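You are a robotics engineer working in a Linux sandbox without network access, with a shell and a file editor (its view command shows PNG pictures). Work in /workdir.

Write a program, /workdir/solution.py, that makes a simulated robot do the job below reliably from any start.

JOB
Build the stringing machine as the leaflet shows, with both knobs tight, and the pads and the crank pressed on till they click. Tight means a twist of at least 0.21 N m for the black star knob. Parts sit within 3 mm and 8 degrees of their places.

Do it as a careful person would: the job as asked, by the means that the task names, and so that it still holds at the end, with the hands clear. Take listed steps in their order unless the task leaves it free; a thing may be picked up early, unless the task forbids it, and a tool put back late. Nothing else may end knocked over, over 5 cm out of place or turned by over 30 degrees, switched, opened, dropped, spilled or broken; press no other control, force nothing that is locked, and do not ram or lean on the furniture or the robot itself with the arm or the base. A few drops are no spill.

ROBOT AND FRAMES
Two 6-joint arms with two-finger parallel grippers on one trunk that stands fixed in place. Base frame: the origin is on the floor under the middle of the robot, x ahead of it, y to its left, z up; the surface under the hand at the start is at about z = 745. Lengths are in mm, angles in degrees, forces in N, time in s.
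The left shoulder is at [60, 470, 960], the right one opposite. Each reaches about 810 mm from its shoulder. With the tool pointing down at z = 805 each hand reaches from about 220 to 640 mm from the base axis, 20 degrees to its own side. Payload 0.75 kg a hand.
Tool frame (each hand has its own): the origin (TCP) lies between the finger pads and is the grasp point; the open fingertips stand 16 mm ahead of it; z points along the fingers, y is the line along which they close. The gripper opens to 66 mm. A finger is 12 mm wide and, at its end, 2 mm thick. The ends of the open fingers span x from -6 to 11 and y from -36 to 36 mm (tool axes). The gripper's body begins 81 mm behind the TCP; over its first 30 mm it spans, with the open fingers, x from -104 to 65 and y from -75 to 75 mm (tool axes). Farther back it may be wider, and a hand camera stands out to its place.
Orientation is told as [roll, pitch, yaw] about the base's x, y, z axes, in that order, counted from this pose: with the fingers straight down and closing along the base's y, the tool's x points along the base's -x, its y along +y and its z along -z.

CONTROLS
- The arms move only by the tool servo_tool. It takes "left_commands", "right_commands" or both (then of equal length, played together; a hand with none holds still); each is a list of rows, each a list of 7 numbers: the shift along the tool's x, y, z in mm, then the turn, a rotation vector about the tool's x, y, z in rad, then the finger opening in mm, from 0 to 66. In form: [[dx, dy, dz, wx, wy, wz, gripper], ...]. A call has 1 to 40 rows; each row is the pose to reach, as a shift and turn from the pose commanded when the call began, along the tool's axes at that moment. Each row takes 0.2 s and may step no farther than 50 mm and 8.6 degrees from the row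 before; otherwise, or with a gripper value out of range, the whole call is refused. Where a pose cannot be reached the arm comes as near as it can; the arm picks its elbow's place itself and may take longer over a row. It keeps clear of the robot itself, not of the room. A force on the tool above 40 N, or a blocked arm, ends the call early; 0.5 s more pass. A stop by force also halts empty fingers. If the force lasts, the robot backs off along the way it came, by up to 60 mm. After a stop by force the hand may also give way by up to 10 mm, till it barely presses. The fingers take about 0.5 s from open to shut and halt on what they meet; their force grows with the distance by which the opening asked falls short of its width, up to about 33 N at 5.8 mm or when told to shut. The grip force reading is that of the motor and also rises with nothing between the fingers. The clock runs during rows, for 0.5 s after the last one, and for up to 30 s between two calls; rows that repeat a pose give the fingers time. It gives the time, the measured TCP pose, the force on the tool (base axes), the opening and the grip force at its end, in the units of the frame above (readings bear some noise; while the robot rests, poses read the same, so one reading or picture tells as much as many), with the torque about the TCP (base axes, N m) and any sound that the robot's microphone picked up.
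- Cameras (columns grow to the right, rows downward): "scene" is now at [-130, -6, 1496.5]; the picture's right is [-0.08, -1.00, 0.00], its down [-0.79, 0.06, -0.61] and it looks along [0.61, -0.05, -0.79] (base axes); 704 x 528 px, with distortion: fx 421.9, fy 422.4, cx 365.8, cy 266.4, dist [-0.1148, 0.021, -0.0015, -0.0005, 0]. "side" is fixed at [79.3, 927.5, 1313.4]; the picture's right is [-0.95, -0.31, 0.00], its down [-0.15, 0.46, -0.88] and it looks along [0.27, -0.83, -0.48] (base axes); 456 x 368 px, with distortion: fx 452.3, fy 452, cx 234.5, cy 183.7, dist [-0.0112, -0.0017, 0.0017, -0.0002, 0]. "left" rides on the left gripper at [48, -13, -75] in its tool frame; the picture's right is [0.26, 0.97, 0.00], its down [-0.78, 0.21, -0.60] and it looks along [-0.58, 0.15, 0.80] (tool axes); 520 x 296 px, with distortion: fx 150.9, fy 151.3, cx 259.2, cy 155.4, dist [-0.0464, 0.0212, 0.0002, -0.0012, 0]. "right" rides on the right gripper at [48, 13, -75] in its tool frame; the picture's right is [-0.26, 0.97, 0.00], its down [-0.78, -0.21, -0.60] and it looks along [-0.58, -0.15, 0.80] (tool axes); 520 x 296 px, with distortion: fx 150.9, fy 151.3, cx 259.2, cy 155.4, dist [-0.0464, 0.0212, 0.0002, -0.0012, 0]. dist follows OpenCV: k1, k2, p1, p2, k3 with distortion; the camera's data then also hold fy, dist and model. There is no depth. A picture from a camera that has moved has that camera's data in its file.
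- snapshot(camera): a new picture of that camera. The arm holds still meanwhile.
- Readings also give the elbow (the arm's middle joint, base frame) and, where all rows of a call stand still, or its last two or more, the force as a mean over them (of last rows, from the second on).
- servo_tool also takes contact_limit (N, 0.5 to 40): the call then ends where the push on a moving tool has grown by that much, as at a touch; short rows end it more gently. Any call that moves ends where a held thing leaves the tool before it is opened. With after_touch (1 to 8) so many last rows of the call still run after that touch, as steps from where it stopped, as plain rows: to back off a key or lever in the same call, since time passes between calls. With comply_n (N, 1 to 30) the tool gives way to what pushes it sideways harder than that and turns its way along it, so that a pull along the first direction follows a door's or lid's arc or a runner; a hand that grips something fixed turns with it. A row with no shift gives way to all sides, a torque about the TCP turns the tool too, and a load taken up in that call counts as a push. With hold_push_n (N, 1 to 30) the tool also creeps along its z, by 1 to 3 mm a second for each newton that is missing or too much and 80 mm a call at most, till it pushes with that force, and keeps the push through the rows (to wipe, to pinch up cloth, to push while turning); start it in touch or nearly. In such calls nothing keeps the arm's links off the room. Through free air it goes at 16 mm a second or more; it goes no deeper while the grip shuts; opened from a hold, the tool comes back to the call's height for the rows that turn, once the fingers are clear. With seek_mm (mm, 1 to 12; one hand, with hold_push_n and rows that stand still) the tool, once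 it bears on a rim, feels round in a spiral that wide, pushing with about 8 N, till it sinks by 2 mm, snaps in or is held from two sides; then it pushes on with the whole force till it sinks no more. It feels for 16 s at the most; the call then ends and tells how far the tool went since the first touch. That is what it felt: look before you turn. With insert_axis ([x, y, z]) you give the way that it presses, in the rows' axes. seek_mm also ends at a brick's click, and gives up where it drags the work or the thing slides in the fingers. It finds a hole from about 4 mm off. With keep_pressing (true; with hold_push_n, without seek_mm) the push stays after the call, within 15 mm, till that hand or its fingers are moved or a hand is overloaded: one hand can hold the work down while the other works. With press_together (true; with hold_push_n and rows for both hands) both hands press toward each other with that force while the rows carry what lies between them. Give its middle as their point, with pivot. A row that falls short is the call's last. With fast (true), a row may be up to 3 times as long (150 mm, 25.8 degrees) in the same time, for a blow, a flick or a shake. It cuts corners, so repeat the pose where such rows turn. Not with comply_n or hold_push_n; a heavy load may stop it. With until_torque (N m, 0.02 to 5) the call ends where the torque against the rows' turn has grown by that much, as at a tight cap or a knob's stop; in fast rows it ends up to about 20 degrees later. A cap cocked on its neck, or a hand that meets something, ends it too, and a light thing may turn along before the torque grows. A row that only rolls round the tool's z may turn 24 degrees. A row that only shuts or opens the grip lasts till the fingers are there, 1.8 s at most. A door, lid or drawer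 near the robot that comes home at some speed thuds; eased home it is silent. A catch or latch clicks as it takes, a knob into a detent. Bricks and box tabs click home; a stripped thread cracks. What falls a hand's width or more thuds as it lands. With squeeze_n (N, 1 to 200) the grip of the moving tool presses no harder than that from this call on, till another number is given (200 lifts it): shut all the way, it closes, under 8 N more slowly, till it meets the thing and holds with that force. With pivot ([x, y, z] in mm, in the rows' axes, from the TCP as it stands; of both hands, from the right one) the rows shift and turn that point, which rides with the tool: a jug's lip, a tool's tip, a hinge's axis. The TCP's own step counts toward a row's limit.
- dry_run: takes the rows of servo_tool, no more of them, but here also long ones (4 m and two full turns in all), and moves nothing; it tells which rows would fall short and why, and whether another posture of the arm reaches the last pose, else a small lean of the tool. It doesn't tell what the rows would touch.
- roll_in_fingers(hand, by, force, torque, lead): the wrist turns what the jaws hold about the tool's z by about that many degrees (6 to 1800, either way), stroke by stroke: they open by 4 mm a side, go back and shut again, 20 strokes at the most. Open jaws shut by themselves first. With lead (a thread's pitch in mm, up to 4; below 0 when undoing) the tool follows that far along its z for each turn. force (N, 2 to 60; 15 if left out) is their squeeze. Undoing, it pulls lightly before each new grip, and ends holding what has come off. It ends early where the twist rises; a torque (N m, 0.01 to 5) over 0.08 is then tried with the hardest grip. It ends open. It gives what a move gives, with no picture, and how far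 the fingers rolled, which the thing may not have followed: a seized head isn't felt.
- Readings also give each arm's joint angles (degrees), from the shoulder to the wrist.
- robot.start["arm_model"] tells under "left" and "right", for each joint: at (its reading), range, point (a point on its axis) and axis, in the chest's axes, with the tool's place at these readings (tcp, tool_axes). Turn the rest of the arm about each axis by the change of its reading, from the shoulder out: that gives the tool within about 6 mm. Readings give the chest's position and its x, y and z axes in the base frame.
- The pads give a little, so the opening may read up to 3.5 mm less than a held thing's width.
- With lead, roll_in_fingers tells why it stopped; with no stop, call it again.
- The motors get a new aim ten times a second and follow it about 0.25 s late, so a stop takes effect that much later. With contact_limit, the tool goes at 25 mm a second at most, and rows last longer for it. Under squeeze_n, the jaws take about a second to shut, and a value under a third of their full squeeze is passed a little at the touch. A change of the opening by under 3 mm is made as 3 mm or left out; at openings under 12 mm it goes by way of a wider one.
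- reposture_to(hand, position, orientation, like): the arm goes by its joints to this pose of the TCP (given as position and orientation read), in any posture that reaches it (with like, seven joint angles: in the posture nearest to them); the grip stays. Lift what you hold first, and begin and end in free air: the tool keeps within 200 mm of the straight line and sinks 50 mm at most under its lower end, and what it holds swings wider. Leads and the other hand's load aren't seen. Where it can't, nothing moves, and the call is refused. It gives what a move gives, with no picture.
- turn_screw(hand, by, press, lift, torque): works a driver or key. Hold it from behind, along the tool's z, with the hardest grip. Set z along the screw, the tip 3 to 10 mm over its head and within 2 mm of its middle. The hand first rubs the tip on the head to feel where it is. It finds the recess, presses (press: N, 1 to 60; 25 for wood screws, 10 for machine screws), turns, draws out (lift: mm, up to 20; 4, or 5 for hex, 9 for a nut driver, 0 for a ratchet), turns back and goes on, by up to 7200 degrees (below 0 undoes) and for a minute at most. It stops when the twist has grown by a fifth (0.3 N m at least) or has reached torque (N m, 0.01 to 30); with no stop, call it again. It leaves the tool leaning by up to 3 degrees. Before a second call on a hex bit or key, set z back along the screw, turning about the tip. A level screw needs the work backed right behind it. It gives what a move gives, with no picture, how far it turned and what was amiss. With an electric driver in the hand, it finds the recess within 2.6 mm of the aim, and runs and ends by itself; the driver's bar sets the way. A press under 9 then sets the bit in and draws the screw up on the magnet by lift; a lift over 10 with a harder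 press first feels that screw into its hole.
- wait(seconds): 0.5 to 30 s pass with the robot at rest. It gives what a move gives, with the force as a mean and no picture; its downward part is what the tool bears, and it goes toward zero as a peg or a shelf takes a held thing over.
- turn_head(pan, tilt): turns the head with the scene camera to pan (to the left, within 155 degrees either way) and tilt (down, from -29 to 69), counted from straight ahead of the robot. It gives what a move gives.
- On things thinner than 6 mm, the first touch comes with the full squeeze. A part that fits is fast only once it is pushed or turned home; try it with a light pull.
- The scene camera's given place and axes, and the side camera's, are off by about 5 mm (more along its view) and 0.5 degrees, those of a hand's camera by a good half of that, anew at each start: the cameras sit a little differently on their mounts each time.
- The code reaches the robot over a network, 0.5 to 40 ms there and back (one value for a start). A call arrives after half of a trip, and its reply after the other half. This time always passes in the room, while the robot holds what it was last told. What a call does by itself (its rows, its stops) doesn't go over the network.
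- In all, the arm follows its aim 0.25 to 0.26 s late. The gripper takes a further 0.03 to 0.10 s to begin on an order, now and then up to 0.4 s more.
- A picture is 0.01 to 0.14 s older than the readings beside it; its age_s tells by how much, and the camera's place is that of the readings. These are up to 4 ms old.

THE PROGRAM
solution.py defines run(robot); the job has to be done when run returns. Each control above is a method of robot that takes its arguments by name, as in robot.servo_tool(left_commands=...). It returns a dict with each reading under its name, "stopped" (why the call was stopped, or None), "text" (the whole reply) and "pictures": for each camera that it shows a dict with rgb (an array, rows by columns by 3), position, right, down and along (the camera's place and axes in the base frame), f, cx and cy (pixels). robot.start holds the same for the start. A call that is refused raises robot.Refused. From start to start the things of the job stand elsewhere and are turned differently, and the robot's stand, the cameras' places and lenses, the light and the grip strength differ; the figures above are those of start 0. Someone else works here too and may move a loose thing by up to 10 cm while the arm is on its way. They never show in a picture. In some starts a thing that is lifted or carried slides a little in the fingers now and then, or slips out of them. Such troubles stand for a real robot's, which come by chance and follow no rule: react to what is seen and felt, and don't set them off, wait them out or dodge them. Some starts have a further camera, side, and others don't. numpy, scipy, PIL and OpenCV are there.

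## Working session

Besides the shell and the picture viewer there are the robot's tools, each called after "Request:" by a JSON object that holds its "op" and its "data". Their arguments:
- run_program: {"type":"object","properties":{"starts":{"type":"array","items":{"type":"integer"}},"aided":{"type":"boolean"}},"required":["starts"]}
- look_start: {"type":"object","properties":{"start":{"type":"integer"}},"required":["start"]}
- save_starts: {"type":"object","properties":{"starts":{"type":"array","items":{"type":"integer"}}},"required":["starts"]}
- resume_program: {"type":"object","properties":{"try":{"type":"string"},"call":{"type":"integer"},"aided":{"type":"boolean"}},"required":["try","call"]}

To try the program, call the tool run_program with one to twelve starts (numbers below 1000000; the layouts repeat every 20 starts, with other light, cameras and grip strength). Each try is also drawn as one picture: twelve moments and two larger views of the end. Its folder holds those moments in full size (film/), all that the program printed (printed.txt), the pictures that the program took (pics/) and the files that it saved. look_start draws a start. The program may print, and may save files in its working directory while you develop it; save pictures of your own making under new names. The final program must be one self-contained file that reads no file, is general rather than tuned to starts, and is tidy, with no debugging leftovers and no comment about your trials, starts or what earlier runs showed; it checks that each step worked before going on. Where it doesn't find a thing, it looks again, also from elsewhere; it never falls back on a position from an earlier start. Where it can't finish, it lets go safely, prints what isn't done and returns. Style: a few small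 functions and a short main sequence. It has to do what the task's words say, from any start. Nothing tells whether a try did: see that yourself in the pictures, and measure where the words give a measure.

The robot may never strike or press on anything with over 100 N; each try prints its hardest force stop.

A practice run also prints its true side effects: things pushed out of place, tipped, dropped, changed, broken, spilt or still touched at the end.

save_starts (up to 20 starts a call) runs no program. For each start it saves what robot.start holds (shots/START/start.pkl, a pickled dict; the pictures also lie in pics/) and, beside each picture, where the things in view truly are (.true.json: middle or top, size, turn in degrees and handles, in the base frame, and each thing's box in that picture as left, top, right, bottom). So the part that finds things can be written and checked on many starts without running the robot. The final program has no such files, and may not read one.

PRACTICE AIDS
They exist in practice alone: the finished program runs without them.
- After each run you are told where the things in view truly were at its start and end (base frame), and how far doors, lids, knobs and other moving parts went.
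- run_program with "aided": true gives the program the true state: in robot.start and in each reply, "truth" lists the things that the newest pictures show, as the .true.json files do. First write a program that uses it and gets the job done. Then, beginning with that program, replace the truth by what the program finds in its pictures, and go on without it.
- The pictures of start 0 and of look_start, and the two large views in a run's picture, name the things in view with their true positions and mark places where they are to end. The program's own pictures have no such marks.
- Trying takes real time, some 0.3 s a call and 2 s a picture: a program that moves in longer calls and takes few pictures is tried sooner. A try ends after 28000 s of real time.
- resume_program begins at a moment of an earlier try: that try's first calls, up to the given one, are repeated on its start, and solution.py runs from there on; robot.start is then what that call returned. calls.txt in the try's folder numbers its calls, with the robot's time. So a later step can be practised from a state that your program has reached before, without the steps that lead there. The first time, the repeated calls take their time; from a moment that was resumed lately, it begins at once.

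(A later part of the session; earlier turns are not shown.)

Request:
{"op": "run_program", "data": {"starts": [76,77,81,82,83,84,85,86,87,88,89,90], "aided": true}}

```text
start 76: the program ran to its end; ended at 3077 s after 1253 calls; force stops 2, the hardest at 40 N; side effects: none; picture: runs/051_start76/film.png
truly, at the start (base frame, mm): white bearing ring middle [358.0, 191.0, 760.0], turned 46.0 degrees; turntable bar middle [246.0, -67.0, 786.0], turned -94.0 degrees; yellow lock pin middle [238.0, 234.0, 775.0], turned -86.0 degrees; black tower middle [247.0, 289.0, 776.0], turned 20.0 degrees; support fork middle [524.0, 262.0, 765.0], turned 118.0 degrees; black tower middle [417.0, -509.0, 776.0], turned 88.0 degrees; support fork middle [557.0, -522.0, 765.0], turned -50.0 degrees; toothed wheel middle [316.0, -367.0, 759.0], turned 88.0 degrees; green string drum middle [411.0, -370.0, 771.0], turned 88.0 degrees; black star knob middle [367.0, 265.0, 765.0], turned -112.0 degrees; red side pad middle [472.0, 404.0, 755.0], turned -111.0 degrees; red side pad middle [335.0, 334.0, 764.0], turned -75.0 degrees; black star knob middle [414.0, -441.0, 765.0], turned 88.0 degrees; red side pad middle [353.0, -311.0, 754.0], turned 178.0 degrees; red side pad middle [261.0, -564.0, 754.0], turned -7.0 degrees; winding crank middle [330.0, -485.0, 764.0], turned 84.0 degrees
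truly, at the end (base frame, mm): white bearing ring middle [436.0, -25.0, 785.0], turned -115.0 degrees; turntable bar middle [437.0, -24.0, 832.0], turned -90.0 degrees; yellow lock pin middle [437.0, -85.0, 804.0], turned 105.0 degrees; black tower middle [437.0, 125.0, 827.0], turned 91.0 degrees; support fork middle [437.0, 117.0, 861.0], turned -90.0 degrees; black tower middle [438.0, -174.0, 827.0], turned 0.0 degrees; support fork middle [437.0, -165.0, 861.0], turned 90.0 degrees; toothed wheel middle [435.0, -262.0, 829.0], turned 30.0 degrees; green string drum middle [435.0, -262.0, 851.0], turned 103.0 degrees; black star knob middle [436.0, 125.0, 871.0], turned 5.0 degrees; red side pad middle [507.0, 84.0, 870.0], turned 5.0 degrees; red side pad middle [367.0, 83.0, 870.0], turned 35.0 degrees; black star knob middle [437.0, -174.0, 871.0], turned 62.0 degrees; red side pad middle [507.0, -132.0, 870.0], turned 105.0 degrees; red side pad middle [367.0, -132.0, 870.0], turned -136.0 degrees; winding crank middle [436.0, -287.0, 889.0], turned -89.0 degrees
105 trying again: the fingers didn't get down to the bar
260 trying again: the tower slipped out of the right hand
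1035 trying again: the wheel doesn't go down
1140 trying again: the crank is no longer where it was
1253 the stringing machine is built
calls 1253 robot 3077 s real 2007 s MB 433

start 77: the program ran to its end; ended at 3900 s after 1508 calls; force stops 0; side effects: none; picture: runs/051_start77/film.png
truly, at the start (base frame, mm): white bearing ring middle [474.0, 244.0, 760.0], turned 74.0 degrees; turntable bar middle [327.0, -81.0, 786.0], turned -83.0 degrees; yellow lock pin middle [403.0, 275.0, 775.0], turned 178.0 degrees; black tower middle [418.0, 447.0, 772.0], turned 73.0 degrees; support fork middle [646.0, 380.0, 761.0], turned -119.0 degrees; black tower middle [453.0, -487.0, 776.0], turned 87.0 degrees; support fork middle [611.0, -453.0, 765.0], turned 65.0 degrees; toothed wheel middle [341.0, -347.0, 759.0], turned 12.0 degrees; green string drum middle [445.0, -342.0, 771.0], turned 83.0 degrees; black star knob middle [299.0, 284.0, 765.0], turned -173.0 degrees; red side pad middle [324.0, 434.0, 755.0], turned 23.0 degrees; red side pad middle [272.0, 434.0, 754.0], turned -139.0 degrees; black star knob middle [470.0, -416.0, 765.0], turned 14.0 degrees; red side pad middle [353.0, -525.0, 754.0], turned -175.0 degrees; red side pad middle [261.0, -340.0, 754.0], turned 89.0 degrees; winding crank middle [371.0, -439.0, 774.0], turned -97.0 degrees
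truly, at the end (base frame, mm): white bearing ring middle [487.0, 25.0, 785.0], turned 28.0 degrees; turntable bar middle [487.0, 26.0, 832.0], turned -90.0 degrees; yellow lock pin middle [486.0, -35.0, 804.0], turned -15.0 degrees; black tower middle [487.0, 175.0, 827.0], turned -180.0 degrees; support fork middle [486.0, -116.0, 861.0], turned 90.0 degrees; black tower middle [486.0, -124.0, 827.0], turned 0.0 degrees; support fork middle [487.0, 166.0, 861.0], turned -90.0 degrees; toothed wheel middle [486.0, -212.0, 829.0], turned -14.0 degrees; green string drum middle [486.0, -212.0, 851.0], turned 91.0 degrees; black star knob middle [487.0, 176.0, 871.0], turned -176.0 degrees; red side pad middle [418.0, 133.0, 870.0], turned -171.0 degrees; red side pad middle [558.0, 134.0, 870.0], turned -15.0 degrees; black star knob middle [487.0, -124.0, 871.0], turned 64.0 degrees; red side pad middle [417.0, -82.0, 870.0], turned -55.0 degrees; red side pad middle [557.0, -83.0, 870.0], turned 47.0 degrees; winding crank middle [486.0, -237.0, 889.0], turned -90.0 degrees
354 trying again: the fork is no longer where it was
454 trying again: the left arm has no clear way
1094 trying again: the pad doesn't go on
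1355 trying again: the wheel slipped out of the right hand
1436 trying again: the crank slipped out of the right hand
1508 the stringing machine is built
calls 1508 robot 3900 s real 2399 s MB 460

start 81: the program ran to its end; ended at 3063 s after 1134 calls; force stops 0; side effects: none; picture: runs/051_start81/film.png
truly, at the start (base frame, mm): white bearing ring middle [271.0, 392.0, 758.0], turned -53.0 degrees; turntable bar middle [339.0, 0.0, 786.0], turned 106.0 degrees; yellow lock pin middle [313.0, 297.0, 775.0], turned 96.0 degrees; black tower middle [435.0, 438.0, 773.0], turned 83.0 degrees; support fork middle [638.0, 312.0, 763.0], turned -84.0 degrees; black tower middle [421.0, -476.0, 776.0], turned -59.0 degrees; support fork middle [597.0, -343.0, 765.0], turned -100.0 degrees; toothed wheel middle [320.0, -325.0, 759.0], turned 44.0 degrees; green string drum middle [435.0, -320.0, 771.0], turned 89.0 degrees; black star knob middle [464.0, 329.0, 765.0], turned 161.0 degrees; red side pad middle [370.0, 296.0, 764.0], turned -42.0 degrees; red side pad middle [309.0, 215.0, 755.0], turned 140.0 degrees; black star knob middle [451.0, -393.0, 765.0], turned 89.0 degrees; red side pad middle [278.0, -507.0, 754.0], turned -39.0 degrees; red side pad middle [311.0, -422.0, 764.0], turned -17.0 degrees; winding crank middle [370.0, -424.0, 774.0], turned -91.0 degrees
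truly, at the end (base frame, mm): white bearing ring middle [486.0, 25.0, 785.0], turned 60.0 degrees; turntable bar middle [487.0, 25.0, 832.0], turned 90.0 degrees; yellow lock pin middle [486.0, -35.0, 804.0], turned -76.0 degrees; black tower middle [488.0, 175.0, 827.0], turned 180.0 degrees; support fork middle [488.0, 166.0, 861.0], turned -90.0 degrees; black tower middle [486.0, -125.0, 827.0], turned 180.0 degrees; support fork middle [486.0, -116.0, 861.0], turned 89.0 degrees; toothed wheel middle [486.0, -213.0, 829.0], turned 46.0 degrees; green string drum middle [486.0, -212.0, 851.0], turned 102.0 degrees; black star knob middle [488.0, 175.0, 871.0], turned 126.0 degrees; red side pad middle [558.0, 133.0, 870.0], turned -137.0 degrees; red side pad middle [418.0, 133.0, 870.0], turned 15.0 degrees; black star knob middle [486.0, -125.0, 871.0], turned -56.0 degrees; red side pad middle [416.0, -81.0, 870.0], turned -137.0 degrees; red side pad middle [556.0, -84.0, 870.0], turned 120.0 degrees; winding crank middle [486.0, -237.0, 889.0], turned -90.0 degrees
1134 the stringing machine is built
calls 1134 robot 3063 s real 1961 s MB 467

start 82: the program ran to its end; ended at 3056 s after 1082 calls; force stops 0; side effects: none; picture: runs/051_start82/film.png
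truly, at the start (base frame, mm): white bearing ring middle [380.0, 423.0, 760.0], turned 2.0 degrees; turntable bar middle [311.0, -78.0, 786.0], turned -81.0 degrees; yellow lock pin middle [484.0, 374.0, 775.0], turned 153.0 degrees; black tower middle [297.0, 444.0, 773.0], turned -31.0 degrees; support fork middle [600.0, 345.0, 765.0], turned 80.0 degrees; black tower middle [482.0, -454.0, 776.0], turned -58.0 degrees; support fork middle [591.0, -459.0, 765.0], turned 177.0 degrees; toothed wheel middle [355.0, -313.0, 759.0], turned 88.0 degrees; green string drum middle [431.0, -311.0, 771.0], turned 91.0 degrees; black star knob middle [294.0, 293.0, 765.0], turned 140.0 degrees; red side pad middle [467.0, 323.0, 764.0], turned 30.0 degrees; red side pad middle [382.0, 336.0, 764.0], turned -53.0 degrees; black star knob middle [438.0, -382.0, 765.0], turned 91.0 degrees; red side pad middle [285.0, -304.0, 764.0], turned 8.0 degrees; red side pad middle [289.0, -514.0, 754.0], turned -2.0 degrees; winding crank middle [358.0, -483.0, 762.0], turned 78.0 degrees
truly, at the end (base frame, mm): white bearing ring middle [486.0, 24.0, 785.0], turned 121.0 degrees; turntable bar middle [487.0, 25.0, 832.0], turned -90.0 degrees; yellow lock pin middle [487.0, -35.0, 804.0], turned -88.0 degrees; black tower middle [486.0, 175.0, 827.0], turned 90.0 degrees; support fork middle [487.0, 165.0, 861.0], turned -90.0 degrees; black tower middle [487.0, -125.0, 827.0], turned -180.0 degrees; support fork middle [487.0, -116.0, 861.0], turned 90.0 degrees; toothed wheel middle [486.0, -212.0, 829.0], turned 84.0 degrees; green string drum middle [486.0, -212.0, 851.0], turned 105.0 degrees; black star knob middle [487.0, 175.0, 871.0], turned 124.0 degrees; red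 side pad middle [417.0, 132.0, 870.0], turned 17.0 degrees; red side pad middle [557.0, 132.0, 870.0], turned -2.0 degrees; black star knob middle [487.0, -125.0, 871.0], turned -57.0 degrees; red side pad middle [557.0, -83.0, 870.0], turned -51.0 degrees; red side pad middle [417.0, -83.0, 870.0], turned 174.0 degrees; winding crank middle [486.0, -236.0, 889.0], turned -90.0 degrees
907 trying again: the drum doesn't go down
967 trying again: the crank slipped out of the right hand
1082 the stringing machine is built
calls 1082 robot 3056 s real 1981 s MB 457

start 83: the program ran to its end; ended at 6487 s after 2352 calls; force stops 0; side effects: none; picture: runs/051_start83/film.png
truly, at the start (base frame, mm): white bearing ring middle [425.0, 370.0, 760.0], turned 93.0 degrees; turntable bar middle [320.0, 58.0, 786.0], turned -111.0 degrees; yellow lock pin middle [340.0, 396.0, 775.0], turned 66.0 degrees; black tower middle [391.0, 434.0, 776.0], turned 115.0 degrees; support fork middle [570.0, 454.0, 765.0], turned 15.0 degrees; black tower middle [446.0, -363.0, 776.0], turned 90.0 degrees; support fork middle [610.0, -360.0, 765.0], turned -131.0 degrees; toothed wheel middle [340.0, -252.0, 759.0], turned 41.0 degrees; green string drum middle [436.0, -224.0, 771.0], turned 90.0 degrees; black star knob middle [280.0, 476.0, 765.0], turned 12.0 degrees; red side pad middle [281.0, 354.0, 764.0], turned -11.0 degrees; red side pad middle [324.0, 467.0, 764.0], turned -7.0 degrees; black star knob middle [441.0, -295.0, 765.0], turned 90.0 degrees; red side pad middle [313.0, -335.0, 764.0], turned -158.0 degrees; red side pad middle [397.0, -413.0, 755.0], turned 85.0 degrees; winding crank middle [526.0, -230.0, 764.0], turned 25.0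 degrees
truly, at the end (base frame, mm): white bearing ring middle [486.0, 125.0, 785.0], turned 68.0 degrees; turntable bar middle [486.0, 125.0, 832.0], turned -90.0 degrees; yellow lock pin middle [486.0, 65.0, 804.0], turned 103.0 degrees; black tower middle [485.0, 275.0, 827.0], turned 90.0 degrees; support fork middle [485.0, 266.0, 861.0], turned -90.0 degrees; black tower middle [487.0, -25.0, 827.0], turned 0.0 degrees; support fork middle [487.0, -16.0, 861.0], turned 90.0 degrees; toothed wheel middle [477.0, -79.0, 807.0], turned -156.0 degrees; green string drum middle [436.0, -224.0, 771.0], turned 90.0 degrees; black star knob middle [484.0, 275.0, 871.0], turned -52.0 degrees; red side pad middle [415.0, 232.0, 870.0], turned 43.0 degrees; red side pad middle [555.0, 233.0, 870.0], turned 83.0 degrees; black star knob middle [487.0, -25.0, 871.0], turned 3.0 degrees; red side pad middle [557.0, 17.0, 870.0], turned -41.0 degrees; red side pad middle [417.0, 17.0, 870.0], turned -94.0 degrees; winding crank middle [526.0, -229.0, 764.0], turned 25.0 degrees
1069 trying again: the wheel isn't seen in its place
1167 trying again: no wheel could be taken
1269 trying again: no wheel could be taken
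1369 trying again: no wheel could be taken
1473 trying again: no wheel could be taken
1572 trying again: no wheel could be taken
1672 trying again: no wheel could be taken
1769 trying again: no wheel could be taken
1870 trying again: no wheel could be taken
1963 trying again: no wheel could be taken
2061 trying again: no wheel could be taken
2158 trying again: no wheel could be taken
2255 trying again: no wheel could be taken
2350 trying again: no wheel could be taken
2352 not done: wheel, drum, crank
calls 2352 robot 6487 s real 3297 s MB 444

start 84: the program ran to its end; ended at 3442 s after 1348 calls; force stops 0; side effects: none; picture: runs/051_start84/film.png
truly, at the start (base frame, mm): white bearing ring middle [370.0, 141.0, 757.0], turned -6.0 degrees; turntable bar middle [442.0, -165.0, 786.0], turned 75.0 degrees; yellow lock pin middle [500.0, 289.0, 775.0], turned 88.0 degrees; black tower middle [569.0, 318.0, 776.0], turned 107.0 degrees; support fork middle [656.0, 196.0, 765.0], turned 178.0 degrees; black tower middle [523.0, -568.0, 776.0], turned 86.0 degrees; support fork middle [683.0, -527.0, 765.0], turned -120.0 degrees; toothed wheel middle [427.0, -422.0, 759.0], turned 86.0 degrees; green string drum middle [522.0, -428.0, 771.0], turned 86.0 degrees; black star knob middle [458.0, 220.0, 765.0], turned 0.0 degrees; red side pad middle [383.0, 302.0, 764.0], turned 16.0 degrees; red side pad middle [415.0, 220.0, 764.0], turned 57.0 degrees; black star knob middle [484.0, -507.0, 765.0], turned 27.0 degrees; red side pad middle [387.0, -513.0, 764.0], turned -89.0 degrees; red side pad middle [391.0, -473.0, 764.0], turned -14.0 degrees; winding crank middle [440.0, -590.0, 762.0], turned 101.0 degrees
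truly, at the end (base frame, mm): white bearing ring middle [587.0, -75.0, 785.0], turned -76.0 degrees; turntable bar middle [586.0, -75.0, 832.0], turned 90.0 degrees; yellow lock pin middle [587.0, -135.0, 804.0], turned 135.0 degrees; black tower middle [588.0, 75.0, 827.0], turned 180.0 degrees; support fork middle [588.0, 66.0, 861.0], turned -90.0 degrees; black tower middle [585.0, -225.0, 827.0], turned 90.0 degrees; support fork middle [585.0, -216.0, 861.0], turned 89.0 degrees; toothed wheel middle [586.0, -311.0, 829.0], turned 99.0 degrees; green string drum middle [587.0, -311.0, 851.0], turned 93.0 degrees; black star knob middle [587.0, 75.0, 871.0], turned 3.0 degrees; red side pad middle [658.0, 33.0, 870.0], turned 113.0 degrees; red side pad middle [518.0, 33.0, 870.0], turned -14.0 degrees; black star knob middle [585.0, -225.0, 871.0], turned 63.0 degrees; red side pad middle [516.0, -183.0, 870.0], turned -6.0 degrees; red side pad middle [656.0, -184.0, 870.0], turned -137.0 degrees; winding crank middle [587.0, -336.0, 889.0], turned -89.0 degrees
592 trying again: the knob doesn't go on
1348 the stringing machine is built
calls 1348 robot 3442 s real 2102 s MB 444

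start 85: the program ran to its end; ended at 2655 s after 1034 calls; force stops 0; side effects: none; picture: runs/051_start85/film.png
truly, at the start (base frame, mm): white bearing ring middle [425.0, 144.0, 760.0], turned -97.0 degrees; turntable bar middle [279.0, -162.0, 786.0], turned -77.0 degrees; yellow lock pin middle [298.0, 225.0, 775.0], turned 64.0 degrees; black tower middle [380.0, 343.0, 773.0], turned 95.0 degrees; support fork middle [567.0, 290.0, 765.0], turned 79.0 degrees; black tower middle [399.0, -560.0, 776.0], turned 86.0 degrees; support fork middle [526.0, -590.0, 765.0], turned 121.0 degrees; toothed wheel middle [291.0, -420.0, 759.0], turned -58.0 degrees; green string drum middle [399.0, -420.0, 771.0], turned 86.0 degrees; black star knob middle [254.0, 135.0, 765.0], turned -110.0 degrees; red side pad middle [313.0, 139.0, 764.0], turned 57.0 degrees; red side pad middle [352.0, 235.0, 764.0], turned 111.0 degrees; black star knob middle [399.0, -491.0, 765.0], turned 86.0 degrees; red side pad middle [238.0, -577.0, 764.0], turned 117.0 degrees; red side pad middle [240.0, -508.0, 764.0], turned 176.0 degrees; winding crank middle [331.0, -583.0, 764.0], turned -20.0 degrees
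truly, at the end (base frame, mm): white bearing ring middle [437.0, -74.0, 785.0], turned 101.0 degrees; turntable bar middle [437.0, -74.0, 832.0], turned -90.0 degrees; yellow lock pin middle [436.0, -135.0, 804.0], turned -75.0 degrees; black tower middle [437.0, 75.0, 827.0], turned 0.0 degrees; support fork middle [436.0, 66.0, 861.0], turned -90.0 degrees; black tower middle [438.0, -224.0, 827.0], turned 1.0 degrees; support fork middle [438.0, -216.0, 861.0], turned 90.0 degrees; toothed wheel middle [437.0, -312.0, 829.0], turned -36.0 degrees; green string drum middle [436.0, -311.0, 851.0], turned 113.0 degrees; black star knob middle [436.0, 76.0, 871.0], turned -54.0 degrees; red side pad middle [367.0, 33.0, 870.0], turned -4.0 degrees; red side pad middle [507.0, 33.0, 870.0], turned -114.0 degrees; black star knob middle [438.0, -224.0, 871.0], turned 65.0 degrees; red side pad middle [368.0, -183.0, 870.0], turned -8.0 degrees; red side pad middle [508.0, -182.0, 870.0], turned 122.0 degrees; winding crank middle [436.0, -336.0, 889.0], turned -90.0 degrees
75 trying again: the ring is no longer where it was
1034 the stringing machine is built
calls 1034 robot 2654 s real 1841 s MB 431

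start 86: the program ran to its end; ended at 3022 s after 1144 calls; force stops 0; side effects: none; picture: runs/051_start86/film.png
truly, at the start (base frame, mm): white bearing ring middle [294.0, 328.0, 759.0], turned -114.0 degrees; turntable bar middle [289.0, 34.0, 786.0], turned -87.0 degrees; yellow lock pin middle [391.0, 220.0, 766.0], turned -124.0 degrees; black tower middle [459.0, 419.0, 776.0], turned -94.0 degrees; support fork middle [587.0, 309.0, 765.0], turned 18.0 degrees; black tower middle [384.0, -423.0, 776.0], turned 11.0 degrees; support fork middle [576.0, -409.0, 765.0], turned 75.0 degrees; toothed wheel middle [347.0, -321.0, 759.0], turned 88.0 degrees; green string drum middle [442.0, -324.0, 771.0], turned 88.0 degrees; black star knob middle [425.0, 336.0, 765.0], turned 14.0 degrees; red side pad middle [296.0, 442.0, 754.0], turned -172.0 degrees; red side pad middle [326.0, 235.0, 764.0], turned 128.0 degrees; black star knob middle [453.0, -382.0, 765.0], turned -147.0 degrees; red side pad middle [305.0, -388.0, 764.0], turned 75.0 degrees; red side pad middle [252.0, -470.0, 754.0], turned -95.0 degrees; winding crank middle [314.0, -484.0, 761.0], turned -94.0 degrees
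truly, at the end (base frame, mm): white bearing ring middle [486.0, 25.0, 785.0], turned 26.0 degrees; turntable bar middle [487.0, 25.0, 832.0], turned -90.0 degrees; yellow lock pin middle [487.0, -35.0, 804.0], turned -75.0 degrees; black tower middle [486.0, 175.0, 827.0], turned 1.0 degrees; support fork middle [487.0, 166.0, 861.0], turned -89.0 degrees; black tower middle [486.0, -124.0, 827.0], turned -90.0 degrees; support fork middle [486.0, -116.0, 861.0], turned 90.0 degrees; toothed wheel middle [485.0, -212.0, 829.0], turned 87.0 degrees; green string drum middle [486.0, -212.0, 851.0], turned 100.0 degrees; black star knob middle [486.0, 175.0, 871.0], turned 4.0 degrees; red side pad middle [557.0, 135.0, 870.0], turned -13.0 degrees; red side pad middle [417.0, 132.0, 870.0], turned -137.0 degrees; black star knob middle [487.0, -125.0, 871.0], turned 5.0 degrees; red side pad middle [556.0, -82.0, 870.0], turned -50.0 degrees; red side pad middle [416.0, -82.0, 870.0], turned 165.0 degrees; winding crank middle [486.0, -236.0, 889.0], turned -90.0 degrees
786 trying again: the pad is no longer where it was
1144 the stringing machine is built
calls 1144 robot 3022 s real 1974 s MB 449

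start 87: the program ran to its end; ended at 3462 s after 1568 calls; force stops 0; side effects: none; picture: runs/051_start87/film.png
truly, at the start (base frame, mm): white bearing ring middle [439.0, 310.0, 760.0], turned 90.0 degrees; turntable bar middle [330.0, -8.0, 786.0], turned 95.0 degrees; yellow lock pin middle [410.0, 391.0, 775.0], turned -59.0 degrees; black tower middle [404.0, 490.0, 773.0], turned -44.0 degrees; support fork middle [565.0, 354.0, 765.0], turned -87.0 degrees; black tower middle [325.0, -393.0, 776.0], turned 176.0 degrees; support fork middle [588.0, -346.0, 765.0], turned 105.0 degrees; toothed wheel middle [337.0, -264.0, 759.0], turned 91.0 degrees; green string drum middle [432.0, -263.0, 771.0], turned 91.0 degrees; black star knob middle [286.0, 388.0, 765.0], turned 131.0 degrees; red side pad middle [377.0, 351.0, 764.0], turned 18.0 degrees; red side pad middle [346.0, 421.0, 764.0], turned 87.0 degrees; black star knob middle [458.0, -426.0, 765.0], turned -153.0 degrees; red side pad middle [253.0, -330.0, 754.0], turned -98.0 degrees; red side pad middle [249.0, -307.0, 754.0], turned 94.0 degrees; winding crank middle [392.0, -342.0, 764.0], turned -162.0 degrees
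truly, at the end (base frame, mm): white bearing ring middle [487.0, 75.0, 785.0], turned -82.0 degrees; turntable bar middle [486.0, 75.0, 832.0], turned 90.0 degrees; yellow lock pin middle [487.0, 15.0, 804.0], turned 51.0 degrees; black tower middle [486.0, 225.0, 827.0], turned 0.0 degrees; support fork middle [486.0, 216.0, 861.0], turned -90.0 degrees; black tower middle [486.0, -75.0, 827.0], turned 91.0 degrees; support fork middle [486.0, -66.0, 861.0], turned 90.0 degrees; toothed wheel middle [486.0, -162.0, 829.0], turned 96.0 degrees; green string drum middle [486.0, -162.0, 851.0], turned 91.0 degrees; black star knob middle [486.0, 225.0, 871.0], turned 123.0 degrees; red side pad middle [416.0, 182.0, 870.0], turned 94.0 degrees; red side pad middle [556.0, 183.0, 870.0], turned 161.0 degrees; black star knob middle [486.0, -75.0, 871.0], turned -180.0 degrees; red side pad middle [416.0, -33.0, 870.0], turned 105.0 degrees; red side pad middle [556.0, -32.0, 870.0], turned -60.0 degrees; winding crank middle [487.0, -187.0, 889.0], turned -89.0 degrees
1018 trying again: the pad doesn't go on
1205 trying again: the pad doesn't go on
1409 trying again: the fingers closed to 0 mm on the wheel
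1568 the stringing machine is built
calls 1568 robot 3462 s real 2379 s MB 431

start 88: the program ran to its end; ended at 2755 s after 1078 calls; force stops 0; side effects: none; picture: runs/051_start88/film.png
truly, at the start (base frame, mm): white bearing ring middle [240.0, 342.0, 760.0], turned 173.0 degrees; turntable bar middle [268.0, -10.0, 786.0], turned -89.0 degrees; yellow lock pin middle [355.0, 286.0, 766.0], turned -125.0 degrees; black tower middle [389.0, 466.0, 776.0], turned 3.0 degrees; support fork middle [609.0, 403.0, 760.0], turned 149.0 degrees; black tower middle [389.0, -398.0, 776.0], turned 89.0 degrees; support fork middle [521.0, -298.0, 765.0], turned 94.0 degrees; toothed wheel middle [287.0, -257.0, 759.0], turned 89.0 degrees; green string drum middle [382.0, -259.0, 771.0], turned 89.0 degrees; black star knob middle [224.0, 427.0, 756.0], turned -140.0 degrees; red side pad middle [371.0, 382.0, 764.0], turned -158.0 degrees; red side pad middle [338.0, 381.0, 764.0], turned -97.0 degrees; black star knob middle [386.0, -330.0, 765.0], turned 89.0 degrees; red side pad middle [229.0, -280.0, 764.0], turned -165.0 degrees; red side pad middle [206.0, -429.0, 754.0], turned 114.0 degrees; winding crank middle [324.0, -326.0, 764.0], turned 9.0 degrees
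truly, at the end (base frame, mm): white bearing ring middle [437.0, 75.0, 785.0], turned -73.0 degrees; turntable bar middle [437.0, 75.0, 832.0], turned -90.0 degrees; yellow lock pin middle [436.0, 15.0, 804.0], turned 165.0 degrees; black tower middle [437.0, 225.0, 827.0], turned 0.0 degrees; support fork middle [437.0, 216.0, 861.0], turned -90.0 degrees; black tower middle [437.0, -75.0, 827.0], turned 1.0 degrees; support fork middle [437.0, -66.0, 861.0], turned 90.0 degrees; toothed wheel middle [435.0, -162.0, 829.0], turned 122.0 degrees; green string drum middle [436.0, -162.0, 851.0], turned 111.0 degrees; black star knob middle [436.0, 225.0, 871.0], turned -115.0 degrees; red side pad middle [507.0, 182.0, 870.0], turned -65.0 degrees; red side pad middle [367.0, 183.0, 870.0], turned 7.0 degrees; black star knob middle [437.0, -75.0, 871.0], turned 124.0 degrees; red side pad middle [507.0, -32.0, 870.0], turned 42.0 degrees; red side pad middle [367.0, -34.0, 870.0], turned 16.0 degrees; winding crank middle [436.0, -187.0, 889.0], turned -89.0 degrees
923 trying again: the wheel slipped out of the right hand
944 trying again: the wheel slipped out of the right hand
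1078 the stringing machine is built
calls 1078 robot 2755 s real 1908 s MB 429

start 89: the program ran to its end; ended at 2625 s after 985 calls; force stops 0; side effects: none; picture: runs/051_start89/film.png
truly, at the start (base frame, mm): white bearing ring middle [460.0, 416.0, 760.0], turned 72.0 degrees; turntable bar middle [345.0, 8.0, 786.0], turned -96.0 degrees; yellow lock pin middle [414.0, 268.0, 755.0], turned 7.0 degrees; black tower middle [297.0, 464.0, 776.0], turned 99.0 degrees; support fork middle [613.0, 380.0, 765.0], turned 51.0 degrees; black tower middle [461.0, -403.0, 776.0], turned 15.0 degrees; support fork middle [569.0, -302.0, 765.0], turned -178.0 degrees; toothed wheel middle [369.0, -296.0, 759.0], turned -176.0 degrees; green string drum middle [436.0, -274.0, 771.0], turned 90.0 degrees; black star knob middle [295.0, 403.0, 765.0], turned 168.0 degrees; red side pad middle [380.0, 362.0, 764.0], turned -152.0 degrees; red side pad middle [457.0, 344.0, 764.0], turned 139.0 degrees; black star knob middle [441.0, -345.0, 765.0], turned 90.0 degrees; red side pad middle [287.0, -315.0, 764.0], turned -37.0 degrees; red side pad middle [347.0, -466.0, 755.0], turned 92.0 degrees; winding crank middle [374.0, -379.0, 774.0], turned -90.0 degrees
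truly, at the end (base frame, mm): white bearing ring middle [486.0, 75.0, 785.0], turned 39.0 degrees; turntable bar middle [486.0, 75.0, 832.0], turned -90.0 degrees; yellow lock pin middle [486.0, 15.0, 804.0], turned -89.0 degrees; black tower middle [485.0, 225.0, 827.0], turned 91.0 degrees; support fork middle [485.0, 216.0, 861.0], turned -89.0 degrees; black tower middle [487.0, -75.0, 827.0], turned -89.0 degrees; support fork middle [487.0, -66.0, 861.0], turned 90.0 degrees; toothed wheel middle [486.0, -162.0, 829.0], turned -160.0 degrees; green string drum middle [486.0, -162.0, 851.0], turned 107.0 degrees; black star knob middle [486.0, 225.0, 871.0], turned 123.0 degrees; red side pad middle [556.0, 184.0, 870.0], turned -104.0 degrees; red side pad middle [416.0, 182.0, 870.0], turned 86.0 degrees; black star knob middle [487.0, -75.0, 871.0], turned 64.0 degrees; red side pad middle [557.0, -33.0, 870.0], turned -93.0 degrees; red side pad middle [417.0, -33.0, 870.0], turned 75.0 degrees; winding crank middle [486.0, -187.0, 889.0], turned -89.0 degrees
75 trying again: the fingers closed to 0 mm on the ring
985 the stringing machine is built
calls 985 robot 2625 s real 1770 s MB 438

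start 90: the program ran to its end; ended at 2602 s after 1078 calls; force stops 1, the hardest at 40 N; side effects: none; picture: runs/051_start90/film.png
truly, at the start (base frame, mm): white bearing ring middle [349.0, 379.0, 759.0], turned 9.0 degrees; turntable bar middle [256.0, -141.0, 786.0], turned -83.0 degrees; yellow lock pin middle [241.0, 287.0, 775.0], turned 154.0 degrees; black tower middle [417.0, 366.0, 776.0], turned -172.0 degrees; support fork middle [574.0, 233.0, 764.0], turned 94.0 degrees; black tower middle [400.0, -518.0, 776.0], turned 92.0 degrees; support fork middle [558.0, -487.0, 765.0], turned -100.0 degrees; toothed wheel middle [290.0, -384.0, 759.0], turned 92.0 degrees; green string drum middle [385.0, -380.0, 771.0], turned 92.0 degrees; black star knob middle [257.0, 340.0, 765.0], turned 179.0 degrees; red side pad middle [301.0, 152.0, 754.0], turned 2.0 degrees; red side pad middle [313.0, 293.0, 764.0], turned 111.0 degrees; black star knob middle [392.0, -451.0, 765.0], turned 92.0 degrees; red side pad middle [236.0, -385.0, 764.0], turned 34.0 degrees; red side pad middle [257.0, -544.0, 764.0], turned -135.0 degrees; winding crank middle [336.0, -495.0, 764.0], turned 84.0 degrees
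truly, at the end (base frame, mm): white bearing ring middle [436.0, -24.0, 785.0], turned 146.0 degrees; turntable bar middle [436.0, -24.0, 832.0], turned -90.0 degrees; yellow lock pin middle [436.0, -85.0, 804.0], turned -57.0 degrees; black tower middle [437.0, 125.0, 827.0], turned -90.0 degrees; support fork middle [437.0, 116.0, 861.0], turned -90.0 degrees; black tower middle [437.0, -174.0, 827.0], turned 0.0 degrees; support fork middle [437.0, -165.0, 861.0], turned 90.0 degrees; toothed wheel middle [436.0, -262.0, 829.0], turned 102.0 degrees; green string drum middle [436.0, -261.0, 851.0], turned 108.0 degrees; black star knob middle [436.0, 126.0, 871.0], turned -114.0 degrees; red side pad middle [367.0, 83.0, 870.0], turned 153.0 degrees; red side pad middle [507.0, 83.0, 870.0], turned -133.0 degrees; black star knob middle [436.0, -174.0, 871.0], turned 2.0 degrees; red side pad middle [507.0, -132.0, 870.0], turned -70.0 degrees; red side pad middle [367.0, -132.0, 870.0], turned 167.0 degrees; winding crank middle [436.0, -286.0, 889.0], turned -90.0 degrees
1078 the stringing machine is built
calls 1078 robot 2602 s real 1731 s MB 414
```

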